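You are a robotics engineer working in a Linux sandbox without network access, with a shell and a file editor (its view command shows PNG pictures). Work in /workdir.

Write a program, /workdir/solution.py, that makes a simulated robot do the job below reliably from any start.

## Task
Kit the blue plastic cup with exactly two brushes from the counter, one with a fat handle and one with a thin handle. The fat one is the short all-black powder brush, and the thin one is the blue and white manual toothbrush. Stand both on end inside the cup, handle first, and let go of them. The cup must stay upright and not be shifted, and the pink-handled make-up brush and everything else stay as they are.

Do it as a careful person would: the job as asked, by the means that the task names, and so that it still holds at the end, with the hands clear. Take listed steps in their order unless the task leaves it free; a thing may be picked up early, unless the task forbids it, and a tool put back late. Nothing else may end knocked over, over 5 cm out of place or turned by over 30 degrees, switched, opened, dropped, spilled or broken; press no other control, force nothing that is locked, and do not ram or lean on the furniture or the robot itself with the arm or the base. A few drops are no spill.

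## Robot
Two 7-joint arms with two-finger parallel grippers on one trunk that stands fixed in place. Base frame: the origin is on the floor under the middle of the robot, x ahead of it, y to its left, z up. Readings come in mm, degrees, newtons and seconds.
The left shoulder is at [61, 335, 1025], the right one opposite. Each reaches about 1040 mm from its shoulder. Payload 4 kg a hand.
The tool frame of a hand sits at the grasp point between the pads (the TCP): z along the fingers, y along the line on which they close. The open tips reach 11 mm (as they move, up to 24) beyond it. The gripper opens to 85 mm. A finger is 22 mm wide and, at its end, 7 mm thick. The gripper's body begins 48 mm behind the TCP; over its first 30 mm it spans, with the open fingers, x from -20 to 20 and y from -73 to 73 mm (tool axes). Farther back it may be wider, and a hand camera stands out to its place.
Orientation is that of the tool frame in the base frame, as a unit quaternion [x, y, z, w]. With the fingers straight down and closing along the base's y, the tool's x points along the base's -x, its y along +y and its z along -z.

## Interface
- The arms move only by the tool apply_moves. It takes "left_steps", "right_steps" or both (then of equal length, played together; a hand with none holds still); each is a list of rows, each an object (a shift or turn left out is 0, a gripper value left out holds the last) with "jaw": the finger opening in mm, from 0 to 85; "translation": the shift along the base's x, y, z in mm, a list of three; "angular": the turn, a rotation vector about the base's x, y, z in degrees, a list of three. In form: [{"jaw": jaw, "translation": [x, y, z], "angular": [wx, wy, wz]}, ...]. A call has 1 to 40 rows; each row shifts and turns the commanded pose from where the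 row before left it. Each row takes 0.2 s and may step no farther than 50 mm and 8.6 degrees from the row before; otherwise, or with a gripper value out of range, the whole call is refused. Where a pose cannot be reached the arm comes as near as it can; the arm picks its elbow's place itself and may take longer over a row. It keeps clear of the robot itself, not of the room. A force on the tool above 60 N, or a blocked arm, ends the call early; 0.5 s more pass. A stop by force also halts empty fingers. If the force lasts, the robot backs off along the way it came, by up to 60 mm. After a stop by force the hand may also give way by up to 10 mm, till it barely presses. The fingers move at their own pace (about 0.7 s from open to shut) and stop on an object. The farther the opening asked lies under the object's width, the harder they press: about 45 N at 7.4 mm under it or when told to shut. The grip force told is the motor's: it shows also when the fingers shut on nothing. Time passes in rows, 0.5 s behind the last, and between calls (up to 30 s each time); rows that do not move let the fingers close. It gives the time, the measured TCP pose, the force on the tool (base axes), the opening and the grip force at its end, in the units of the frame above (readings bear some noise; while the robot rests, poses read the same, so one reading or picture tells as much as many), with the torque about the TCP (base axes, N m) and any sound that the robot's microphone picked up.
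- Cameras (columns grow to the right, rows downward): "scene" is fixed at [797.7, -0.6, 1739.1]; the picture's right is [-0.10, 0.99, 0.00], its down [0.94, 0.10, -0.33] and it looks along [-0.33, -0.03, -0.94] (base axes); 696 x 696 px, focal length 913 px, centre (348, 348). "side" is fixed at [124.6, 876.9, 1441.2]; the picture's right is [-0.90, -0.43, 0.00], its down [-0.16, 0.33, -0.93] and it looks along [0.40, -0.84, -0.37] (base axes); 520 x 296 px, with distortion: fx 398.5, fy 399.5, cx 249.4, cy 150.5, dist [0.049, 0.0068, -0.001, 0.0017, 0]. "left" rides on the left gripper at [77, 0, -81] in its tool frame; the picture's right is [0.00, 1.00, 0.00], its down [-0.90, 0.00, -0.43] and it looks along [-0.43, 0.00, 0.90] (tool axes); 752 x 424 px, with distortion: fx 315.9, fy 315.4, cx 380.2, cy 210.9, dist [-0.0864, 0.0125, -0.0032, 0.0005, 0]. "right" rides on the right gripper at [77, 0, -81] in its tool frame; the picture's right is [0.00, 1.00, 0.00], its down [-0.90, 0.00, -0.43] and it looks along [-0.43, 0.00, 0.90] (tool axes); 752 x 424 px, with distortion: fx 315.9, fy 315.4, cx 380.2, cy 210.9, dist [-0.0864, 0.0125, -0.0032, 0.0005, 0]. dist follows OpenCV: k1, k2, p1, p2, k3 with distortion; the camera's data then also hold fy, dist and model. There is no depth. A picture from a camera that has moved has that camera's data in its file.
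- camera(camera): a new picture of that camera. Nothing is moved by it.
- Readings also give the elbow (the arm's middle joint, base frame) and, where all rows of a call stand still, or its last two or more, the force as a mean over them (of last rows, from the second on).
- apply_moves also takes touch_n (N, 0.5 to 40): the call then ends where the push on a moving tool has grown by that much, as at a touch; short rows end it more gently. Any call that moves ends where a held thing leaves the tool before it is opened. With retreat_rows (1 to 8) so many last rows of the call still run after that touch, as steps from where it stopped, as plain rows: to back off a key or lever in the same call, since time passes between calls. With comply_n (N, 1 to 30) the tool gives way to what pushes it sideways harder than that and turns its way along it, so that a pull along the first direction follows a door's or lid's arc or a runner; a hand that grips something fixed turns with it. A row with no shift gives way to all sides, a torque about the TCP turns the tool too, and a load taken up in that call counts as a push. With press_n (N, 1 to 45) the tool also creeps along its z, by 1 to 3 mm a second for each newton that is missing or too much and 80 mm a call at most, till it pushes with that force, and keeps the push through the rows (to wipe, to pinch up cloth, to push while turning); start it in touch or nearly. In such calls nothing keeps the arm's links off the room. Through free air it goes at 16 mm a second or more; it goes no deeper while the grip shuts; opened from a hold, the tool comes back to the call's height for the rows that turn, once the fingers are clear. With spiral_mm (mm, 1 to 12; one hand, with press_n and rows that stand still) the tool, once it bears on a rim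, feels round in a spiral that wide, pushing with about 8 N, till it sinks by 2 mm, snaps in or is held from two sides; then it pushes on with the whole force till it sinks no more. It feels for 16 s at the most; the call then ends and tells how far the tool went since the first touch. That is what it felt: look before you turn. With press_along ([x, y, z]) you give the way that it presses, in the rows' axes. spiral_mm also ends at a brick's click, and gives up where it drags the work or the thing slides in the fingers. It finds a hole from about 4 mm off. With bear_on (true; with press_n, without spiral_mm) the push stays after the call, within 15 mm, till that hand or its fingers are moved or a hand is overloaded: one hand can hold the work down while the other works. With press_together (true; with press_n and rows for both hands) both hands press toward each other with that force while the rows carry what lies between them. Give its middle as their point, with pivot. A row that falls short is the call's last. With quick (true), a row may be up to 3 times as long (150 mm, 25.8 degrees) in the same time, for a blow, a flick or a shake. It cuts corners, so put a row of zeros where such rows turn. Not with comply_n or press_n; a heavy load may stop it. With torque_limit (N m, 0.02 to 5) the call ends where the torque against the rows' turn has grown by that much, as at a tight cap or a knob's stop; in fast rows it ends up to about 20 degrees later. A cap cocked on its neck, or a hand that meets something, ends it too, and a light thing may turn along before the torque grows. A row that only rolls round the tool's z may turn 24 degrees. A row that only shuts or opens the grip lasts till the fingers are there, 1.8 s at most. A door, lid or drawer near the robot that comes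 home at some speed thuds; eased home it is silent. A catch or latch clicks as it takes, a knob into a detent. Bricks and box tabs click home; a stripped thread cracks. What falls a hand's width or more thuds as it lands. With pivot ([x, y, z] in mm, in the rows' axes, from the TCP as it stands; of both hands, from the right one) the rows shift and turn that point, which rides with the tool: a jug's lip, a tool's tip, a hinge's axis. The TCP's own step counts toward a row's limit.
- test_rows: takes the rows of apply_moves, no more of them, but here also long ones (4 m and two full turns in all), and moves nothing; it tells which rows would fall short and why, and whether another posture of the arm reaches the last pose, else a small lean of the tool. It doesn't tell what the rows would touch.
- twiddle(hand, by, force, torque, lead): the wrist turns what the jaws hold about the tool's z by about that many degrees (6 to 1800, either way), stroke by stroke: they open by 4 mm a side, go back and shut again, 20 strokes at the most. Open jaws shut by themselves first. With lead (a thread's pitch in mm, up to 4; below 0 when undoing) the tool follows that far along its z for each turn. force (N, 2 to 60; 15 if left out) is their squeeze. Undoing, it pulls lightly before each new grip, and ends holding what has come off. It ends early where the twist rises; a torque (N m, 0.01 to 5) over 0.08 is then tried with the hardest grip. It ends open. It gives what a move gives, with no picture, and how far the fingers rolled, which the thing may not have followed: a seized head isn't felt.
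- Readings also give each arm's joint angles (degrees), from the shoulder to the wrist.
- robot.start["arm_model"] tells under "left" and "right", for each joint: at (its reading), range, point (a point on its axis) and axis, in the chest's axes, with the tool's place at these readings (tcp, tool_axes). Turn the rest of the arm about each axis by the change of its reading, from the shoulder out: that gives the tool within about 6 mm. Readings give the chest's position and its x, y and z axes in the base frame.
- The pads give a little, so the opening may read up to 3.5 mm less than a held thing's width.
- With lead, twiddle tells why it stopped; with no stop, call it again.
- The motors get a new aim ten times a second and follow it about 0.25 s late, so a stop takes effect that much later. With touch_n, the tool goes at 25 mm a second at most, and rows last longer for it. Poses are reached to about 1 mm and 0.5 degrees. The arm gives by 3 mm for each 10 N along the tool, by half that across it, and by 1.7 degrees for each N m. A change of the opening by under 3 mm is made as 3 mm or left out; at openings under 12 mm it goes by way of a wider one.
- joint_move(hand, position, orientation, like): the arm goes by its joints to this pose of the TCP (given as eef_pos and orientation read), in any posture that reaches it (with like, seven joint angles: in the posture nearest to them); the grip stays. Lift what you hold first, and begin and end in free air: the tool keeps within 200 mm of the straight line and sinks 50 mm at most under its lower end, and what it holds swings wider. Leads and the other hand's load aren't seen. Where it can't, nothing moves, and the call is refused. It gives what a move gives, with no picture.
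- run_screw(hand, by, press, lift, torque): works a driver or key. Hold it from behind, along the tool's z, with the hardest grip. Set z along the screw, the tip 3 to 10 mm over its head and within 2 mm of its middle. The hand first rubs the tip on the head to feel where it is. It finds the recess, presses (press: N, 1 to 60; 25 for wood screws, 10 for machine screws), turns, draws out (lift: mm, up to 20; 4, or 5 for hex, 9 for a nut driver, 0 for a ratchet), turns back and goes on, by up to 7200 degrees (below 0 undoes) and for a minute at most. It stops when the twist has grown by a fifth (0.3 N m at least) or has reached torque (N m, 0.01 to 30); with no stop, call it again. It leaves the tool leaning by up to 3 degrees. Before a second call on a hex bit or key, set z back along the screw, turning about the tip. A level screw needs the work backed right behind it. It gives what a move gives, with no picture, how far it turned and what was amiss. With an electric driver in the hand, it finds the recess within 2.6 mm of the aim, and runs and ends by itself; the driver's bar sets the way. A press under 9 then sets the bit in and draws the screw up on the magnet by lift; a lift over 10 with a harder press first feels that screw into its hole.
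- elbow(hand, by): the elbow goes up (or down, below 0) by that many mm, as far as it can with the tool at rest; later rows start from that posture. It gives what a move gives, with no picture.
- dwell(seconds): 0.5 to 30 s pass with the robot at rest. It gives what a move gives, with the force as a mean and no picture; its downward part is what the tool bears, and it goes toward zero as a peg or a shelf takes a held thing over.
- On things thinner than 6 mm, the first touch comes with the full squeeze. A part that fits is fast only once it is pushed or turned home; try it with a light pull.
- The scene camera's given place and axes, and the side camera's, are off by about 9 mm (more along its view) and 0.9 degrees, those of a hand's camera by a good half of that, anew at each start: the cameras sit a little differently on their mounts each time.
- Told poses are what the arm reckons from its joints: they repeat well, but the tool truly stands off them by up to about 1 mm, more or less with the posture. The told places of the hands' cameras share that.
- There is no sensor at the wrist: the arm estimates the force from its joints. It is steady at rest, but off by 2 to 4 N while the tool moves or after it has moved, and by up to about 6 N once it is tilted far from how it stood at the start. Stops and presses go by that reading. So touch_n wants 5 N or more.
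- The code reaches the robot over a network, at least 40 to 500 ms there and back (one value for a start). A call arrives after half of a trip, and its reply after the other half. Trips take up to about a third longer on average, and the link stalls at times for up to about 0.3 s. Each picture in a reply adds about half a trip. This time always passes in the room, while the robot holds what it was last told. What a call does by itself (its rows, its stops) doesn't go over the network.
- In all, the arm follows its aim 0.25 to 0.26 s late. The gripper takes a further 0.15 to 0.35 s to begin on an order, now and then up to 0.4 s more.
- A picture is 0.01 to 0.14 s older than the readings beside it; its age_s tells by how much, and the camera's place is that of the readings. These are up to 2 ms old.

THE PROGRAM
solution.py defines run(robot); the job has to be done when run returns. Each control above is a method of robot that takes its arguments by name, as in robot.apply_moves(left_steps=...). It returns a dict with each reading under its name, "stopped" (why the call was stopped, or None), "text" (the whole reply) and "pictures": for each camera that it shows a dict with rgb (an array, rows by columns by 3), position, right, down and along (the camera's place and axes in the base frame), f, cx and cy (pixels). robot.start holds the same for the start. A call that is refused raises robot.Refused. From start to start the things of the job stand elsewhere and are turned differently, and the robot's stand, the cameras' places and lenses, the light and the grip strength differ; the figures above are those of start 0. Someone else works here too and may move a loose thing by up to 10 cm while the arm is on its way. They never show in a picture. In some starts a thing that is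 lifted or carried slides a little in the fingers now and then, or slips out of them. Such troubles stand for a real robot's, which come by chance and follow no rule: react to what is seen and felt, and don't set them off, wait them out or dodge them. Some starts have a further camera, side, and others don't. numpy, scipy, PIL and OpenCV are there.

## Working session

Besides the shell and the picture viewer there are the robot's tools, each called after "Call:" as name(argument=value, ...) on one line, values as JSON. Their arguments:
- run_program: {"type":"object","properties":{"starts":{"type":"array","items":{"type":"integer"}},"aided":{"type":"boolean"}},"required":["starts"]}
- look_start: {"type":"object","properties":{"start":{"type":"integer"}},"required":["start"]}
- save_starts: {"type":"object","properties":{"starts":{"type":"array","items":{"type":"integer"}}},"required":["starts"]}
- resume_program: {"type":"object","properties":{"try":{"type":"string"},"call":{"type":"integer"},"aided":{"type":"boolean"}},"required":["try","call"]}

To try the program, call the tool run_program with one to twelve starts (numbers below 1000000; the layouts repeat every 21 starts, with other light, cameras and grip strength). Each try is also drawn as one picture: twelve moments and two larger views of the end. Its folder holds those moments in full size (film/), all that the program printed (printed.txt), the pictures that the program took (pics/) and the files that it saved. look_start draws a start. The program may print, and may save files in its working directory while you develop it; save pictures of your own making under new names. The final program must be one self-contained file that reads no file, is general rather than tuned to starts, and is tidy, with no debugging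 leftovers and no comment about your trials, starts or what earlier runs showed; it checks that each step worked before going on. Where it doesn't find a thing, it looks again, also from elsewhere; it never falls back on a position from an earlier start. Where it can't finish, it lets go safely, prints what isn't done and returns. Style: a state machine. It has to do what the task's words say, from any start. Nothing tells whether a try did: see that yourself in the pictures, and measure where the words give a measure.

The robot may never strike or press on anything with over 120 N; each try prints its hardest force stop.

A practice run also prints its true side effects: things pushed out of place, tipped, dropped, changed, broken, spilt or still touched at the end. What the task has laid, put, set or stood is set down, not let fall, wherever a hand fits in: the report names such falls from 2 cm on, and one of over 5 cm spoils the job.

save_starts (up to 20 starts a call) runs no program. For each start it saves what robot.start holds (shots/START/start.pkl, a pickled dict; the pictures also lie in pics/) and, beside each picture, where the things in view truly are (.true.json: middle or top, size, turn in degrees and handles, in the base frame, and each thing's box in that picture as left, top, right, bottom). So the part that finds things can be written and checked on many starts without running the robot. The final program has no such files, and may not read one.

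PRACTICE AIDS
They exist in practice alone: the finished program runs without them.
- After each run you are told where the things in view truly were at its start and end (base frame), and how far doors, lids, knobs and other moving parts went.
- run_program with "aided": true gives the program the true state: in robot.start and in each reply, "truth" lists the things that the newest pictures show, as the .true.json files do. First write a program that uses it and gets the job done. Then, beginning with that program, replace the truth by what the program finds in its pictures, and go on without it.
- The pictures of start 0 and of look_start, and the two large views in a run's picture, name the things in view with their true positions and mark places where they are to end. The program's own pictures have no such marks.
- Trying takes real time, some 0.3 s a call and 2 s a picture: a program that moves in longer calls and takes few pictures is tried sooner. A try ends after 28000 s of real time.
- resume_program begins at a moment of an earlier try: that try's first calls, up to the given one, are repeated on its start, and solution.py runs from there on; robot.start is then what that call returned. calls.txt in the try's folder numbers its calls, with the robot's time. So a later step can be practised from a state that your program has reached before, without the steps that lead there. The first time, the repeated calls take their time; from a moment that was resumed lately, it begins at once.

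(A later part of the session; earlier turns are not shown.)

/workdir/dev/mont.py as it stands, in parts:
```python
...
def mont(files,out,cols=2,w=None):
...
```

Call:
run_program(starts=[504,505,506,507,508,509,510,511,512,513,514,515], aided=false)

```text
start 504: the program ran to its end; ended at 222 s after 108 calls; force stops 0; side effects: none; picture: runs/031_start504/film.png
truly, at the start (base frame, mm): toothbrush middle [697.0, 43.0, 866.0], turned -11.0 degrees; beaker top [762.0, -9.0, 864.0], turned 93.0 degrees; powder brush middle [664.0, -170.0, 872.0], turned -91.0 degrees; makeup brush middle [675.0, -78.0, 876.0], turned 0.0 degrees; plastic cup middle [762.0, -9.0, 910.0], turned 93.0 degrees
truly, at the end (base frame, mm): toothbrush middle [744.0, -9.0, 942.0], turned -55.0 degrees; beaker top [762.0, -9.0, 864.0], turned 93.0 degrees; powder brush middle [769.0, -9.0, 925.0], turned 127.0 degrees; yellow sponge middle [900.0, -530.0, 873.0]; lid middle [1000.0, -520.0, 908.0], turned -90.0 degrees; rinsing jug middle [997.0, -679.0, 925.0], turned -145.0 degrees; clay mask jar middle [1000.0, -520.0, 885.0], turned -90.0 degrees; hairbrush middle [916.0, -300.0, 880.0], turned -82.0 degrees
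truly, parts that move: top vanity drawer slides from 0 (shut) to 575 (open) mm: 0 at the start, 0 to 0 on the way, 0 at the end; second vanity drawer slides from 0 (shut) to 575 (open) mm: 0 at the start, 0 to 0 on the way, 0 at the end; dryer switch slides from 0 (shut) to 16 (open) mm: -0 at the start, -0 to -0 on the way, -0 at the end
The powder brush stands in the cup.
The toothbrush stands in the cup.

start 505: the program ran to its end; ended at 224 s after 104 calls; force stops 0; side effects: none; picture: runs/031_start505/film.png
truly, at the start (base frame, mm): toothbrush middle [697.0, 143.0, 866.0], turned -11.0 degrees; beaker top [790.0, 205.0, 864.0], turned 92.0 degrees; powder brush middle [664.0, -70.0, 872.0], turned -91.0 degrees; makeup brush middle [675.0, 22.0, 876.0], turned 0.0 degrees
truly, at the end (base frame, mm): toothbrush middle [793.0, 229.0, 940.0], turned -7.0 degrees; beaker top [790.0, 205.0, 864.0], turned 92.0 degrees; powder brush middle [801.0, 203.0, 926.0], turned 46.0 degrees; yellow sponge middle [900.0, -430.0, 873.0]; rinsing jug middle [997.0, -579.0, 925.0], turned -145.0 degrees; lid middle [1000.0, -420.0, 908.0], turned -90.0 degrees; clay mask jar middle [1000.0, -420.0, 885.0], turned -90.0 degrees; plastic cup middle [790.0, 205.0, 910.0], turned 92.0 degrees
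truly, parts that move: top vanity drawer slides from 0 (shut) to 575 (open) mm: 0 at the start, 0 to 0 on the way, 0 at the end; dryer switch slides from 0 (shut) to 16 (open) mm: -0 at the start, -0 to -0 on the way, -0 at the end
The powder brush stands in the cup.
The toothbrush stands in the cup.

start 506: the program ran to its end; ended at 200 s after 100 calls; force stops 0; side effects: none; picture: runs/031_start506/film.png
truly, at the start (base frame, mm): toothbrush middle [747.0, 93.0, 866.0], turned -11.0 degrees; beaker top [758.0, 250.0, 864.0], turned 151.0 degrees; powder brush middle [714.0, -120.0, 872.0], turned -91.0 degrees; plastic cup middle [758.0, 250.0, 910.0], turned 151.0 degrees
truly, at the end (base frame, mm): toothbrush middle [738.0, 264.0, 943.0], turned 8.0 degrees; beaker top [758.0, 250.0, 864.0], turned 151.0 degrees; powder brush middle [764.0, 246.0, 926.0], turned 61.0 degrees; yellow sponge middle [950.0, -480.0, 873.0]; plastic cup middle [758.0, 250.0, 910.0], turned 151.0 degrees; rinsing jug middle [1047.0, -629.0, 925.0], turned -145.0 degrees; lid middle [1050.0, -470.0, 908.0], turned -90.0 degrees; clay mask jar middle [1050.0, -470.0, 885.0], turned -90.0 degrees
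truly, parts that move: top vanity drawer slides from 0 (shut) to 575 (open) mm: 0 at the start, 0 to 0 on the way, 0 at the end; dryer switch slides from 0 (shut) to 16 (open) mm: -0 at the start, -0 to -0 on the way, -0 at the end
The powder brush stands in the cup.
The toothbrush stands in the cup.

start 507: the program ran to its end; ended at 244 s after 106 calls; force stops 0; side effects: none; picture: runs/031_start507/film.png
truly, at the start (base frame, mm): toothbrush middle [747.0, 93.0, 866.0], turned -11.0 degrees; beaker top [681.0, 44.0, 864.0], turned -178.0 degrees; powder brush middle [714.0, -120.0, 872.0], turned -91.0 degrees; plastic cup middle [681.0, 44.0, 910.0], turned -178.0 degrees; makeup brush middle [725.0, -28.0, 876.0], turned 0.0 degrees
truly, at the end (base frame, mm): toothbrush middle [699.0, 55.0, 939.0], turned -6.0 degrees; beaker top [681.0, 44.0, 864.0], turned -178.0 degrees; powder brush middle [679.0, 54.0, 925.0], turned 123.0 degrees; yellow sponge middle [950.0, -480.0, 873.0]; rinsing jug middle [1047.0, -629.0, 925.0], turned -145.0 degrees; lid middle [1050.0, -470.0, 908.0], turned -90.0 degrees; clay mask jar middle [1050.0, -470.0, 885.0], turned -90.0 degrees
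truly, parts that move: top vanity drawer slides from 0 (shut) to 575 (open) mm: 0 at the start, 0 to 0 on the way, 0 at the end; second vanity drawer slides from 0 (shut) to 575 (open) mm: 0 at the start, 0 to 0 on the way, 0 at the end; dryer switch slides from 0 (shut) to 16 (open) mm: -0 at the start, -0 to -0 on the way, -0 at the end
The powder brush stands in the cup.
The toothbrush stands in the cup.

start 508: the program ran to its end; ended at 277 s after 129 calls; force stops 0; side effects: none; picture: runs/031_start508/film.png
truly, at the start (base frame, mm): toothbrush middle [747.0, 93.0, 866.0], turned -11.0 degrees; beaker top [661.0, 63.0, 864.0], turned -67.0 degrees; powder brush middle [714.0, -120.0, 872.0], turned -91.0 degrees; plastic cup middle [661.0, 63.0, 910.0], turned -67.0 degrees
truly, at the end (base frame, mm): toothbrush middle [637.0, 74.0, 950.0], turned 176.0 degrees; beaker top [661.0, 63.0, 864.0], turned -67.0 degrees; powder brush middle [665.0, 71.0, 926.0], turned 131.0 degrees; yellow sponge middle [950.0, -479.0, 873.0]; rinsing jug middle [1047.0, -629.0, 925.0], turned -145.0 degrees; lid middle [1050.0, -470.0, 908.0], turned -90.0 degrees; clay mask jar middle [1050.0, -470.0, 885.0], turned -90.0 degrees
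truly, parts that move: top vanity drawer slides from 0 (shut) to 575 (open) mm: 0 at the start, 0 to 0 on the way, 0 at the end; second vanity drawer slides from 0 (shut) to 575 (open) mm: 0 at the start, 0 to 0 on the way, 0 at the end; dryer switch slides from 0 (shut) to 16 (open) mm: -0 at the start, -0 to -0 on the way, -0 at the end
Setback in TAKE: stopped in row 5 (left hand): the held thing left the tool; the commanded pose is now the measured one
The powder brush stands in the cup.
The toothbrush stands in the cup.

start 509: the program ran to its end; ended at 295 s after 148 calls; force stops 0; side effects: none; picture: runs/031_start509/film.png
truly, at the start (base frame, mm): toothbrush middle [747.0, 93.0, 866.0], turned -11.0 degrees; beaker top [800.0, -208.0, 864.0], turned 23.0 degrees; powder brush middle [714.0, -120.0, 872.0], turned -91.0 degrees
truly, at the end (base frame, mm): toothbrush middle [792.0, -178.0, 950.0], turned 50.0 degrees; beaker top [800.0, -208.0, 864.0], turned 23.0 degrees; powder brush middle [809.0, -205.0, 926.0], turned 111.0 degrees; yellow sponge middle [950.0, -480.0, 873.0]; rinsing jug middle [1047.0, -629.0, 925.0], turned -145.0 degrees; plastic cup middle [800.0, -208.0, 910.0], turned 23.0 degrees; lid middle [1050.0, -470.0, 908.0], turned -90.0 degrees; clay mask jar middle [1050.0, -470.0, 885.0], turned -90.0 degrees
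truly, parts that move: top vanity drawer slides from 0 (shut) to 575 (open) mm: 0 at the start, 0 to 0 on the way, 0 at the end; toothbrush button slides from 0 (shut) to 2 (open) mm: -0 at the start, -0 to -0 on the way, -0 at the end; dryer switch slides from 0 (shut) to 16 (open) mm: -0 at the start, -0 to -0 on the way, -0 at the end
Setback in CARRY: stopped in row 7 (left hand): the held thing left the tool; the commanded pose is now the measured one
The powder brush stands in the cup.
The toothbrush stands in the cup.

start 510: the program ran to its end; ended at 198 s after 108 calls; force stops 0; side effects: none; picture: runs/031_start510/film.png
truly, at the start (base frame, mm): toothbrush middle [747.0, 93.0, 866.0], turned -11.0 degrees; beaker top [856.0, -104.0, 864.0], turned 15.0 degrees; powder brush middle [714.0, -120.0, 872.0], turned -91.0 degrees
truly, at the end (base frame, mm): toothbrush middle [835.0, -90.0, 947.0], turned -43.0 degrees; beaker top [856.0, -104.0, 864.0], turned 15.0 degrees; powder brush middle [869.0, -97.0, 927.0], turned 117.0 degrees; yellow sponge middle [950.0, -480.0, 873.0]; rinsing jug middle [1047.0, -629.0, 925.0], turned -145.0 degrees; lid middle [1050.0, -470.0, 908.0], turned -90.0 degrees; clay mask jar middle [1050.0, -470.0, 885.0], turned -90.0 degrees
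truly, parts that move: top vanity drawer slides from 0 (shut) to 575 (open) mm: 0 at the start, 0 to 0 on the way, 0 at the end; dryer switch slides from 0 (shut) to 16 (open) mm: -0 at the start, -0 to -0 on the way, -0 at the end; toothbrush button slides from 0 (shut) to 2 (open) mm: -0 at the start, -0 to -0 on the way, -0 at the end
The powder brush stands in the cup.
The toothbrush stands in the cup.

start 511: the program ran to its end; ended at 257 s after 113 calls; force stops 0; side effects: none; picture: runs/031_start511/film.png
truly, at the start (base frame, mm): toothbrush middle [697.0, 143.0, 866.0], turned -11.0 degrees; beaker top [779.0, 145.0, 864.0], turned 146.0 degrees; powder brush middle [664.0, -70.0, 872.0], turned -91.0 degrees; makeup brush middle [675.0, 22.0, 876.0], turned 0.0 degrees; plastic cup middle [779.0, 145.0, 910.0], turned 146.0 degrees
truly, at the end (base frame, mm): toothbrush middle [799.0, 157.0, 941.0], turned -11.0 degrees; beaker top [779.0, 145.0, 864.0], turned 146.0 degrees; powder brush middle [786.0, 137.0, 926.0], turned 41.0 degrees; yellow sponge middle [900.0, -429.0, 873.0]; rinsing jug middle [997.0, -579.0, 925.0], turned -145.0 degrees; lid middle [1000.0, -420.0, 908.0], turned -90.0 degrees; clay mask jar middle [1000.0, -420.0, 885.0], turned -90.0 degrees
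truly, parts that move: top vanity drawer slides from 0 (shut) to 575 (open) mm: 0 at the start, 0 to 0 on the way, 0 at the end; dryer switch slides from 0 (shut) to 16 (open) mm: -0 at the start, -0 to -0 on the way, -0 at the end
The powder brush stands in the cup.
The toothbrush stands in the cup.

start 512: the program ran to its end; ended at 273 s after 131 calls; force stops 0; side effects: none; picture: runs/031_start512/film.png
truly, at the start (base frame, mm): toothbrush middle [697.0, 93.0, 866.0], turned -11.0 degrees; beaker top [610.0, 62.0, 864.0], turned -118.0 degrees; powder brush middle [664.0, -120.0, 872.0], turned -91.0 degrees; plastic cup middle [610.0, 62.0, 910.0], turned -118.0 degrees
truly, at the end (base frame, mm): toothbrush middle [607.0, 87.0, 940.0], turned -1.0 degrees; beaker top [610.0, 63.0, 864.0], turned -118.0 degrees; powder brush middle [618.0, 70.0, 926.0], turned 134.0 degrees; yellow sponge middle [900.0, -479.0, 873.0]; rinsing jug middle [997.0, -629.0, 925.0], turned -145.0 degrees; lid middle [1000.0, -470.0, 908.0], turned -90.0 degrees; clay mask jar middle [1000.0, -470.0, 885.0], turned -90.0 degrees; hairbrush middle [916.0, -250.0, 880.0], turned -82.0 degrees
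truly, parts that move: top vanity drawer slides from 0 (shut) to 575 (open) mm: 0 at the start, 0 to 0 on the way, 0 at the end; second vanity drawer slides from 0 (shut) to 575 (open) mm: 0 at the start, 0 to 0 on the way, 0 at the end; dryer switch slides from 0 (shut) to 16 (open) mm: -0 at the start, -0 to -0 on the way, -0 at the end
The powder brush stands in the cup.
The toothbrush stands in the cup.

start 513: the program ran to its end; ended at 203 s after 100 calls; force stops 0; side effects: none; picture: runs/031_start513/film.png
truly, at the start (base frame, mm): toothbrush middle [697.0, 93.0, 866.0], turned -11.0 degrees; beaker top [630.0, 56.0, 864.0], turned -82.0 degrees; powder brush middle [664.0, -120.0, 872.0], turned -91.0 degrees; plastic cup middle [630.0, 56.0, 910.0], turned -82.0 degrees; makeup brush middle [675.0, -28.0, 876.0], turned 0.0 degrees
truly, at the end (base frame, mm): toothbrush middle [619.0, 41.0, 943.0], turned -53.0 degrees; beaker top [630.0, 57.0, 864.0], turned -83.0 degrees; powder brush middle [637.0, 61.0, 926.0], turned 134.0 degrees; yellow sponge middle [900.0, -479.0, 873.0]; rinsing jug middle [997.0, -629.0, 925.0], turned -145.0 degrees; lid middle [1000.0, -470.0, 908.0], turned -90.0 degrees; clay mask jar middle [1000.0, -470.0, 885.0], turned -90.0 degrees; hairbrush middle [916.0, -250.0, 880.0], turned -82.0 degrees
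truly, parts that move: top vanity drawer slides from 0 (shut) to 575 (open) mm: 0 at the start, 0 to 0 on the way, 0 at the end; second vanity drawer slides from 0 (shut) to 575 (open) mm: 0 at the start, 0 to 0 on the way, 0 at the end; dryer switch slides from 0 (shut) to 16 (open) mm: -0 at the start, -0 to -0 on the way, -0 at the end
The powder brush stands in the cup.
The toothbrush stands in the cup.

start 514: the program ran to its end; ended at 264 s after 131 calls; force stops 0; side effects: none; picture: runs/031_start514/film.png
truly, at the start (base frame, mm): toothbrush middle [697.0, 93.0, 866.0], turned -11.0 degrees; beaker top [812.0, -114.0, 864.0], turned -177.0 degrees; powder brush middle [664.0, -120.0, 872.0], turned -91.0 degrees; makeup brush middle [675.0, -28.0, 876.0], turned 0.0 degrees; plastic cup middle [812.0, -114.0, 910.0], turned -177.0 degrees
truly, at the end (base frame, mm): toothbrush middle [823.0, -98.0, 942.0], turned -165.0 degrees; beaker top [812.0, -114.0, 864.0], turned -177.0 degrees; powder brush middle [817.0, -115.0, 925.0], turned 121.0 degrees; yellow sponge middle [900.0, -480.0, 873.0]; rinsing jug middle [997.0, -629.0, 925.0], turned -145.0 degrees; lid middle [1000.0, -470.0, 908.0], turned -90.0 degrees; clay mask jar middle [1000.0, -470.0, 885.0], turned -90.0 degrees; hairbrush middle [916.0, -250.0, 880.0], turned -82.0 degrees
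truly, parts that move: top vanity drawer slides from 0 (shut) to 575 (open) mm: 0 at the start, 0 to 0 on the way, 0 at the end; dryer switch slides from 0 (shut) to 16 (open) mm: -0 at the start, -0 to -0 on the way, -0 at the end; toothbrush button slides from 0 (shut) to 2 (open) mm: -0 at the start, -0 to -0 on the way, -0 at the end
Setback in CARRY: stopped in row 5 (left hand): the held thing left the tool; the commanded pose is now the measured one
The powder brush stands in the cup.
The toothbrush stands in the cup.

start 515: the program ran to its end; ended at 232 s after 115 calls; force stops 0; side effects: none; picture: runs/031_start515/film.png
truly, at the start (base frame, mm): toothbrush middle [697.0, 43.0, 866.0], turned -11.0 degrees; beaker top [771.0, 63.0, 864.0], turned 48.0 degrees; powder brush middle [664.0, -170.0, 872.0], turned -91.0 degrees; makeup brush middle [675.0, -78.0, 876.0], turned 0.0 degrees
truly, at the end (base frame, mm): toothbrush middle [790.0, 52.0, 939.0], turned -73.0 degrees; beaker top [771.0, 63.0, 864.0], turned 48.0 degrees; powder brush middle [783.0, 69.0, 927.0], turned 112.0 degrees; yellow sponge middle [900.0, -530.0, 873.0]; lid middle [1000.0, -520.0, 908.0], turned -90.0 degrees; rinsing jug middle [997.0, -679.0, 925.0], turned -145.0 degrees; clay mask jar middle [1000.0, -520.0, 885.0], turned -90.0 degrees; hairbrush middle [916.0, -300.0, 880.0], turned -82.0 degrees
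truly, parts that move: top vanity drawer slides from 0 (shut) to 575 (open) mm: 0 at the start, 0 to 0 on the way, 0 at the end; dryer switch slides from 0 (shut) to 16 (open) mm: -0 at the start, -0 to -0 on the way, -0 at the end
The powder brush stands in the cup.
The toothbrush stands in the cup.
```

```bash
cd /workdir; md5sum solution.py dev/final_v3.py; ls runs | tail -3
```

```text
2c6924c9d21a73466a184db1528827e3  solution.py
2c6924c9d21a73466a184db1528827e3  dev/final_v3.py
031_start513
031_start514
031_start515
```

Call:
run_program(starts=[516,517,518,519,520,521,522,523,524,525,526,527], aided=false)

```text
start 516: the program ran to its end; ended at 226 s after 109 calls; force stops 0; side effects: none; picture: runs/032_start516/film.png
truly, at the start (base frame, mm): toothbrush middle [697.0, 43.0, 866.0], turned -11.0 degrees; beaker top [792.0, 80.0, 864.0], turned -48.0 degrees; powder brush middle [664.0, -170.0, 872.0], turned -91.0 degrees; plastic cup middle [792.0, 80.0, 910.0], turned -48.0 degrees; makeup brush middle [675.0, -78.0, 876.0], turned 0.0 degrees
truly, at the end (base frame, mm): toothbrush middle [814.0, 80.0, 939.0], turned -47.0 degrees; beaker top [792.0, 80.0, 864.0], turned -48.0 degrees; powder brush middle [800.0, 91.0, 927.0], turned 132.0 degrees; yellow sponge middle [900.0, -530.0, 873.0]; lid middle [1000.0, -520.0, 908.0], turned -90.0 degrees; rinsing jug middle [997.0, -679.0, 925.0], turned -145.0 degrees; clay mask jar middle [1000.0, -520.0, 885.0], turned -90.0 degrees; hairbrush middle [916.0, -300.0, 880.0], turned -82.0 degrees
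truly, parts that move: top vanity drawer slides from 0 (shut) to 575 (open) mm: 0 at the start, 0 to 0 on the way, 0 at the end; dryer switch slides from 0 (shut) to 16 (open) mm: -0 at the start, -0 to -0 on the way, -0 at the end
The powder brush stands in the cup.
The toothbrush stands in the cup.

start 517: the program ran to its end; ended at 239 s after 101 calls; force stops 0; side effects: none; picture: runs/032_start517/film.png
truly, at the start (base frame, mm): toothbrush middle [697.0, 93.0, 866.0], turned -11.0 degrees; beaker top [774.0, -205.0, 864.0], turned -81.0 degrees; powder brush middle [664.0, -120.0, 872.0], turned -91.0 degrees; makeup brush middle [675.0, -28.0, 876.0], turned 0.0 degrees; plastic cup middle [774.0, -205.0, 910.0], turned -81.0 degrees
truly, at the end (base frame, mm): toothbrush middle [771.0, -183.0, 940.0], turned -47.0 degrees; beaker top [774.0, -205.0, 864.0], turned -81.0 degrees; powder brush middle [784.0, -199.0, 926.0], turned 110.0 degrees; yellow sponge middle [900.0, -480.0, 873.0]; rinsing jug middle [997.0, -629.0, 925.0], turned -145.0 degrees; lid middle [1000.0, -470.0, 908.0], turned -90.0 degrees; clay mask jar middle [1000.0, -470.0, 885.0], turned -90.0 degrees; plastic cup middle [774.0, -205.0, 910.0], turned -81.0 degrees; hairbrush middle [916.0, -250.0, 880.0], turned -82.0 degrees
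truly, parts that move: top vanity drawer slides from 0 (shut) to 575 (open) mm: 0 at the start, 0 to 0 on the way, 0 at the end; toothbrush button slides from 0 (shut) to 2 (open) mm: -0 at the start, -0 to -0 on the way, -0 at the end; dryer switch slides from 0 (shut) to 16 (open) mm: -0 at the start, -0 to -0 on the way, -0 at the end
The powder brush stands in the cup.
The toothbrush stands in the cup.

start 518: the program ran to its end; ended at 231 s after 100 calls; force stops 0; side effects: none; picture: runs/032_start518/film.png
truly, at the start (base frame, mm): toothbrush middle [697.0, 93.0, 866.0], turned -11.0 degrees; beaker top [768.0, 60.0, 864.0], turned -113.0 degrees; powder brush middle [664.0, -120.0, 872.0], turned -91.0 degrees; makeup brush middle [675.0, -28.0, 876.0], turned 0.0 degrees; plastic cup middle [768.0, 60.0, 910.0], turned -113.0 degrees
truly, at the end (base frame, mm): toothbrush middle [789.0, 52.0, 939.0], turned -91.0 degrees; beaker top [768.0, 60.0, 864.0], turned -113.0 degrees; powder brush middle [773.0, 67.0, 925.0], turned 79.0 degrees; yellow sponge middle [900.0, -480.0, 873.0]; rinsing jug middle [997.0, -629.0, 925.0], turned -145.0 degrees; lid middle [1000.0, -470.0, 908.0], turned -90.0 degrees; clay mask jar middle [1000.0, -470.0, 885.0], turned -90.0 degrees; hairbrush middle [916.0, -250.0, 880.0], turned -82.0 degrees
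truly, parts that move: top vanity drawer slides from 0 (shut) to 575 (open) mm: 0 at the start, 0 to 0 on the way, 0 at the end; second vanity drawer slides from 0 (shut) to 575 (open) mm: 0 at the start, 0 to 0 on the way, 0 at the end; dryer switch slides from 0 (shut) to 16 (open) mm: -0 at the start, -0 to -0 on the way, -0 at the end
The powder brush stands in the cup.
The toothbrush stands in the cup.

start 519: the program ran to its end; ended at 243 s after 100 calls; force stops 0; side effects: none; picture: runs/032_start519/film.png
truly, at the start (base frame, mm): toothbrush middle [697.0, 93.0, 866.0], turned -11.0 degrees; beaker top [610.0, 45.0, 864.0], turned 69.0 degrees; powder brush middle [664.0, -120.0, 872.0], turned -91.0 degrees; plastic cup middle [610.0, 45.0, 910.0], turned 69.0 degrees; makeup brush middle [675.0, -28.0, 876.0], turned 0.0 degrees
truly, at the end (base frame, mm): toothbrush middle [609.0, 26.0, 941.0], turned -81.0 degrees; beaker top [611.0, 45.0, 864.0], turned 69.0 degrees; powder brush middle [619.0, 47.0, 926.0], turned 144.0 degrees; yellow sponge middle [900.0, -480.0, 873.0]; rinsing jug middle [997.0, -629.0, 925.0], turned -145.0 degrees; lid middle [1000.0, -470.0, 908.0], turned -90.0 degrees; clay mask jar middle [1000.0, -470.0, 885.0], turned -90.0 degrees; hairbrush middle [916.0, -250.0, 880.0], turned -82.0 degrees
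truly, parts that move: top vanity drawer slides from 0 (shut) to 575 (open) mm: 0 at the start, 0 to 0 on the way, 0 at the end; second vanity drawer slides from 0 (shut) to 575 (open) mm: 0 at the start, 0 to 0 on the way, 0 at the end; dryer switch slides from 0 (shut) to 16 (open) mm: -0 at the start, -0 to -0 on the way, -0 at the end
The powder brush stands in the cup.
The toothbrush stands in the cup.

start 520: the program ran to its end; ended at 201 s after 100 calls; force stops 0; side effects: none; picture: runs/032_start520/film.png
truly, at the start (base frame, mm): toothbrush middle [747.0, 93.0, 866.0], turned -11.0 degrees; beaker top [861.0, -135.0, 864.0], turned -93.0 degrees; powder brush middle [714.0, -120.0, 872.0], turned -91.0 degrees
truly, at the end (base frame, mm): toothbrush middle [854.0, -151.0, 942.0], turned -54.0 degrees; beaker top [861.0, -135.0, 864.0], turned -93.0 degrees; powder brush middle [873.0, -138.0, 927.0], turned 96.0 degrees; yellow sponge middle [950.0, -480.0, 873.0]; rinsing jug middle [1047.0, -629.0, 925.0], turned -145.0 degrees; lid middle [1050.0, -470.0, 908.0], turned -90.0 degrees; clay mask jar middle [1050.0, -470.0, 885.0], turned -90.0 degrees
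truly, parts that move: top vanity drawer slides from 0 (shut) to 575 (open) mm: 0 at the start, 0 to 0 on the way, 0 at the end; dryer switch slides from 0 (shut) to 16 (open) mm: -0 at the start, -0 to -0 on the way, -0 at the end; toothbrush button slides from 0 (shut) to 2 (open) mm: -0 at the start, -0 to -0 on the way, -0 at the end
The powder brush stands in the cup.
The toothbrush stands in the cup.

start 521: the program ran to its end; ended at 260 s after 121 calls; force stops 0; side effects: none; picture: runs/032_start521/film.png
truly, at the start (base frame, mm): toothbrush middle [697.0, 143.0, 866.0], turned -11.0 degrees; beaker top [808.0, -144.0, 864.0], turned -99.0 degrees; powder brush middle [664.0, -70.0, 872.0], turned -91.0 degrees; makeup brush middle [675.0, 22.0, 876.0], turned 0.0 degrees; plastic cup middle [808.0, -144.0, 910.0], turned -99.0 degrees
truly, at the end (base frame, mm): toothbrush middle [816.0, -164.0, 940.0], turned -93.0 degrees; beaker top [808.0, -145.0, 864.0], turned -99.0 degrees; powder brush middle [821.0, -147.0, 927.0], turned 144.0 degrees; yellow sponge middle [900.0, -430.0, 873.0]; rinsing jug middle [997.0, -579.0, 925.0], turned -145.0 degrees; lid middle [1000.0, -420.0, 908.0], turned -90.0 degrees; clay mask jar middle [1000.0, -420.0, 885.0], turned -90.0 degrees
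truly, parts that move: top vanity drawer slides from 0 (shut) to 575 (open) mm: 0 at the start, 0 to 0 on the way, 0 at the end; dryer switch slides from 0 (shut) to 16 (open) mm: -0 at the start, -0 to -0 on the way, -0 at the end; toothbrush button slides from 0 (shut) to 2 (open) mm: -0 at the start, -0 to -0 on the way, -0 at the end
The powder brush stands in the cup.
The toothbrush stands in the cup.

start 522: the program ran to its end; ended at 288 s after 143 calls; force stops 0; side effects: none; picture: runs/032_start522/film.png
truly, at the start (base frame, mm): toothbrush middle [747.0, 93.0, 866.0], turned -11.0 degrees; beaker top [808.0, 151.0, 864.0], turned -96.0 degrees; powder brush middle [714.0, -120.0, 872.0], turned -91.0 degrees; makeup brush middle [725.0, -28.0, 876.0], turned 0.0 degrees
truly, at the end (base frame, mm): toothbrush middle [808.0, 144.0, 949.0], turned -2.0 degrees; beaker top [808.0, 151.0, 864.0], turned -96.0 degrees; powder brush middle [817.0, 148.0, 926.0], turned 52.0 degrees; yellow sponge middle [950.0, -479.0, 873.0]; rinsing jug middle [1047.0, -629.0, 925.0], turned -145.0 degrees; lid middle [1050.0, -470.0, 908.0], turned -90.0 degrees; clay mask jar middle [1050.0, -470.0, 885.0], turned -90.0 degrees
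truly, parts that move: top vanity drawer slides from 0 (shut) to 575 (open) mm: 0 at the start, 0 to 0 on the way, 0 at the end; second vanity drawer slides from 0 (shut) to 575 (open) mm: 0 at the start, 0 to 0 on the way, 0 at the end; dryer switch slides from 0 (shut) to 16 (open) mm: -0 at the start, -0 to -0 on the way, -0 at the end; third vanity drawer slides from 0 (shut) to 575 (open) mm: 0 at the start, 0 to 0 on the way, 0 at the end
The powder brush stands in the cup.
The toothbrush stands in the cup.

start 523: the program ran to its end; ended at 294 s after 131 calls; force stops 0; side effects: none; picture: runs/032_start523/film.png
truly, at the start (base frame, mm): toothbrush middle [747.0, 93.0, 866.0], turned -11.0 degrees; beaker top [852.0, -211.0, 864.0], turned 2.0 degrees; powder brush middle [714.0, -120.0, 872.0], turned -91.0 degrees
truly, at the end (base frame, mm): toothbrush middle [835.0, -217.0, 943.0], turned -59.0 degrees; beaker top [852.0, -211.0, 864.0], turned 1.0 degrees; powder brush middle [861.0, -210.0, 926.0], turned 115.0 degrees; yellow sponge middle [950.0, -480.0, 873.0]; rinsing jug middle [1047.0, -629.0, 925.0], turned -145.0 degrees; lid middle [1050.0, -470.0, 908.0], turned -90.0 degrees; plastic cup middle [852.0, -211.0, 910.0], turned 1.0 degrees; clay mask jar middle [1050.0, -470.0, 885.0], turned -90.0 degrees
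truly, parts that move: top vanity drawer slides from 0 (shut) to 575 (open) mm: 0 at the start, 0 to 0 on the way, 0 at the end; second vanity drawer slides from 0 (shut) to 575 (open) mm: 0 at the start, 0 to 0 on the way, 0 at the end; dryer switch slides from 0 (shut) to 16 (open) mm: -0 at the start, -0 to -0 on the way, -0 at the end; toothbrush button slides from 0 (shut) to 2 (open) mm: -0 at the start, -0 to -0 on the way, -0 at the end
The powder brush stands in the cup.
The toothbrush stands in the cup.

start 524: the program ran to its end; ended at 224 s after 105 calls; force stops 0; side effects: none; picture: runs/032_start524/film.png
truly, at the start (base frame, mm): toothbrush middle [747.0, 93.0, 866.0], turned -11.0 degrees; beaker top [852.0, 87.0, 864.0], turned 5.0 degrees; powder brush middle [714.0, -120.0, 872.0], turned -91.0 degrees
truly, at the end (base frame, mm): toothbrush middle [849.0, 70.0, 942.0], turned -39.0 degrees; beaker top [852.0, 87.0, 864.0], turned 5.0 degrees; powder brush middle [863.0, 78.0, 927.0], turned 48.0 degrees; yellow sponge middle [950.0, -480.0, 873.0]; rinsing jug middle [1047.0, -629.0, 925.0], turned -145.0 degrees; lid middle [1050.0, -470.0, 908.0], turned -90.0 degrees; clay mask jar middle [1050.0, -470.0, 885.0], turned -90.0 degrees
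truly, parts that move: top vanity drawer slides from 0 (shut) to 575 (open) mm: 0 at the start, 0 to 0 on the way, 0 at the end; second vanity drawer slides from 0 (shut) to 575 (open) mm: 0 at the start, 0 to 0 on the way, 0 at the end; dryer switch slides from 0 (shut) to 16 (open) mm: -0 at the start, -0 to -0 on the way, -0 at the end
The powder brush stands in the cup.
The toothbrush stands in the cup.

start 525: the program ran to its end; ended at 212 s after 106 calls; force stops 0; side effects: none; picture: runs/032_start525/film.png
truly, at the start (base frame, mm): toothbrush middle [697.0, 43.0, 866.0], turned -11.0 degrees; beaker top [762.0, -9.0, 864.0], turned 93.0 degrees; powder brush middle [664.0, -170.0, 872.0], turned -91.0 degrees; makeup brush middle [675.0, -78.0, 876.0], turned 0.0 degrees; plastic cup middle [762.0, -9.0, 910.0], turned 93.0 degrees
truly, at the end (base frame, mm): toothbrush middle [761.0, -30.0, 940.0], turned -126.0 degrees; beaker top [762.0, -9.0, 864.0], turned 93.0 degrees; powder brush middle [771.0, -8.0, 925.0], turned 121.0 degrees; yellow sponge middle [900.0, -529.0, 873.0]; lid middle [1000.0, -520.0, 908.0], turned -90.0 degrees; rinsing jug middle [997.0, -679.0, 925.0], turned -145.0 degrees; clay mask jar middle [1000.0, -520.0, 885.0], turned -90.0 degrees; hairbrush middle [916.0, -300.0, 880.0], turned -82.0 degrees
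truly, parts that move: top vanity drawer slides from 0 (shut) to 575 (open) mm: 0 at the start, 0 to 0 on the way, 0 at the end; second vanity drawer slides from 0 (shut) to 575 (open) mm: 0 at the start, 0 to 0 on the way, 0 at the end; dryer switch slides from 0 (shut) to 16 (open) mm: -0 at the start, -0 to -0 on the way, -0 at the end
The powder brush stands in the cup.
The toothbrush stands in the cup.

start 526: the program ran to its end; ended at 226 s after 107 calls; force stops 0; side effects: none; picture: runs/032_start526/film.png
truly, at the start (base frame, mm): toothbrush middle [697.0, 143.0, 866.0], turned -11.0 degrees; beaker top [790.0, 205.0, 864.0], turned 92.0 degrees; powder brush middle [664.0, -70.0, 872.0], turned -91.0 degrees
truly, at the end (base frame, mm): toothbrush middle [797.0, 188.0, 942.0], turned -36.0 degrees; beaker top [790.0, 205.0, 864.0], turned 92.0 degrees; powder brush middle [796.0, 206.0, 925.0], turned 49.0 degrees; yellow sponge middle [900.0, -430.0, 873.0]; rinsing jug middle [997.0, -579.0, 925.0], turned -145.0 degrees; lid middle [1000.0, -420.0, 908.0], turned -90.0 degrees; clay mask jar middle [1000.0, -420.0, 885.0], turned -90.0 degrees; plastic cup middle [790.0, 205.0, 910.0], turned 92.0 degrees
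truly, parts that move: top vanity drawer slides from 0 (shut) to 575 (open) mm: 0 at the start, 0 to 0 on the way, 0 at the end; dryer switch slides from 0 (shut) to 16 (open) mm: -0 at the start, -0 to -0 on the way, -0 at the end
The powder brush stands in the cup.
The toothbrush stands in the cup.

start 527: the program ran to its end; ended at 202 s after 104 calls; force stops 0; side effects: none; picture: runs/032_start527/film.png
truly, at the start (base frame, mm): toothbrush middle [747.0, 93.0, 866.0], turned -11.0 degrees; beaker top [758.0, 250.0, 864.0], turned 151.0 degrees; powder brush middle [714.0, -120.0, 872.0], turned -91.0 degrees; makeup brush middle [725.0, -28.0, 876.0], turned 0.0 degrees; plastic cup middle [758.0, 250.0, 910.0], turned 151.0 degrees
truly, at the end (base frame, mm): toothbrush middle [772.0, 235.0, 941.0], turned -40.0 degrees; beaker top [759.0, 250.0, 864.0], turned 151.0 degrees; powder brush middle [763.0, 251.0, 925.0], turned 58.0 degrees; yellow sponge middle [950.0, -479.0, 873.0]; plastic cup middle [759.0, 250.0, 910.0], turned 151.0 degrees; rinsing jug middle [1047.0, -629.0, 925.0], turned -145.0 degrees; lid middle [1050.0, -470.0, 908.0], turned -90.0 degrees; clay mask jar middle [1050.0, -470.0, 885.0], turned -90.0 degrees
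truly, parts that move: top vanity drawer slides from 0 (shut) to 575 (open) mm: 0 at the start, 0 to 0 on the way, 0 at the end; dryer switch slides from 0 (shut) to 16 (open) mm: -0 at the start, -0 to -0 on the way, -0 at the end
The powder brush stands in the cup.
The toothbrush stands in the cup.
```

```bash
cd /workdir && md5sum solution.py && ls runs | tail -30 && cat dev/mont.py
```

```text
2c6924c9d21a73466a184db1528827e3  solution.py
029_start436
029_start443
030_start422
030_start427
030_start435
030_start439
031_start504
031_start505
031_start506
031_start507
031_start508
031_start509
031_start510
031_start511
031_start512
031_start513
031_start514
031_start515
032_start516
032_start517
032_start518
032_start519
032_start520
032_start521
032_start522
032_start523
032_start524
032_start525
032_start526
032_start527
import sys,cv2,numpy as np
def mont(files,out,cols=2,w=None):
    ims=[cv2.imread(f) if isinstance(f,str) else f for f in files]
    if w: ims=[cv2.resize(i,(w,int(i.shape[0]*w/i.shape[1])),interpolation=cv2.INTER_AREA) for i in ims]
    H=max(i.shape[0] for i in ims);W=max(i.shape[1] for i in ims)
    o=np.zeros((H*((len(ims)+cols-1)//cols),W*cols,3),np.uint8)
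    for k,i in enumerate(ims):
        o[k//cols*H:k//cols*H+i.shape[0],k%cols*W:k%cols*W+i.shape[1]]=i
        if isinstance(files[k],str): cv2.putText(o,files[k].split('/')[-1][:-4],(k%cols*W+4,k//cols*H+18),0,0.6,(0,255,255),1)
    cv2.imwrite(out,o)
if __name__=='__main__': mont(sys.argv[4:],sys.argv[1],int(sys.argv[2]),int(sys.argv[3]))
```

```bash
cd /workdir && ls runs/032_start516 runs/032_start516/pics runs/032_start516/film; cat runs/032_start516/printed.txt; python3 - <<'E'
import glob,sys,os
sys.path.insert(0,'dev')
from mont import mont
import cv2
for r in ('031','032'):
    ims=[]
    for d in sorted(glob.glob(f'runs/{r}_*')):
        fs=sorted(f for f in glob.glob(d+'/pics/*.png') if 'left' in f or 'right' in f)
        im=cv2.imread(fs[-1])
        cv2.putText(im,d[-3:]+' '+os.path.basename(fs[-1]),(4,24),0,0.8,(0,255,255),2)
        ims.append(im)
    mont(ims,f'dev/last_{r}.png',3,640)
E
```

```text
runs/032_start516:
calls.txt
film
film.png
pics
printed.txt
solution.py

runs/032_start516/film:
00_0s.png
01_16s.png
02_42s.png
03_53s.png
04_68s.png
05_90s.png
06_107s.png
07_128s.png
08_146s.png
09_167s.png
10_204s.png
11_226s.png

runs/032_start516/pics:
000_left.json
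000_left.png
000_right.json
000_right.png
000_scene.json
000_scene.png
000_side.json
000_side.png
005_left.json
005_left.png
007_left.json
007_left.png
012_right.json
012_right.png
014_right.json
014_right.png
015_left.json
015_left.png
016_right.json
016_right.png
024_right.json
024_right.png
028_right.json
028_right.png
033_right.json
033_right.png
043_left.json
043_left.png
044_right.json
044_right.png
049_left.json
049_left.png
050_right.json
050_right.png
058_left.json
058_left.png
059_right.json
059_right.png
069_left.json
069_left.png
084_left.json
084_left.png
085_right.json
085_right.png
092_left.json
092_left.png
096_left.json
096_left.png
101_left.json
101_left.png
110_left.json
110_left.png
111_right.json
111_right.png
116_left.json
116_left.png
117_right.json
117_right.png
124_left.json
124_left.png
125_right.json
125_right.png
131_left.json
131_left.png
The powder brush stands in the cup.
The toothbrush stands in the cup.
```

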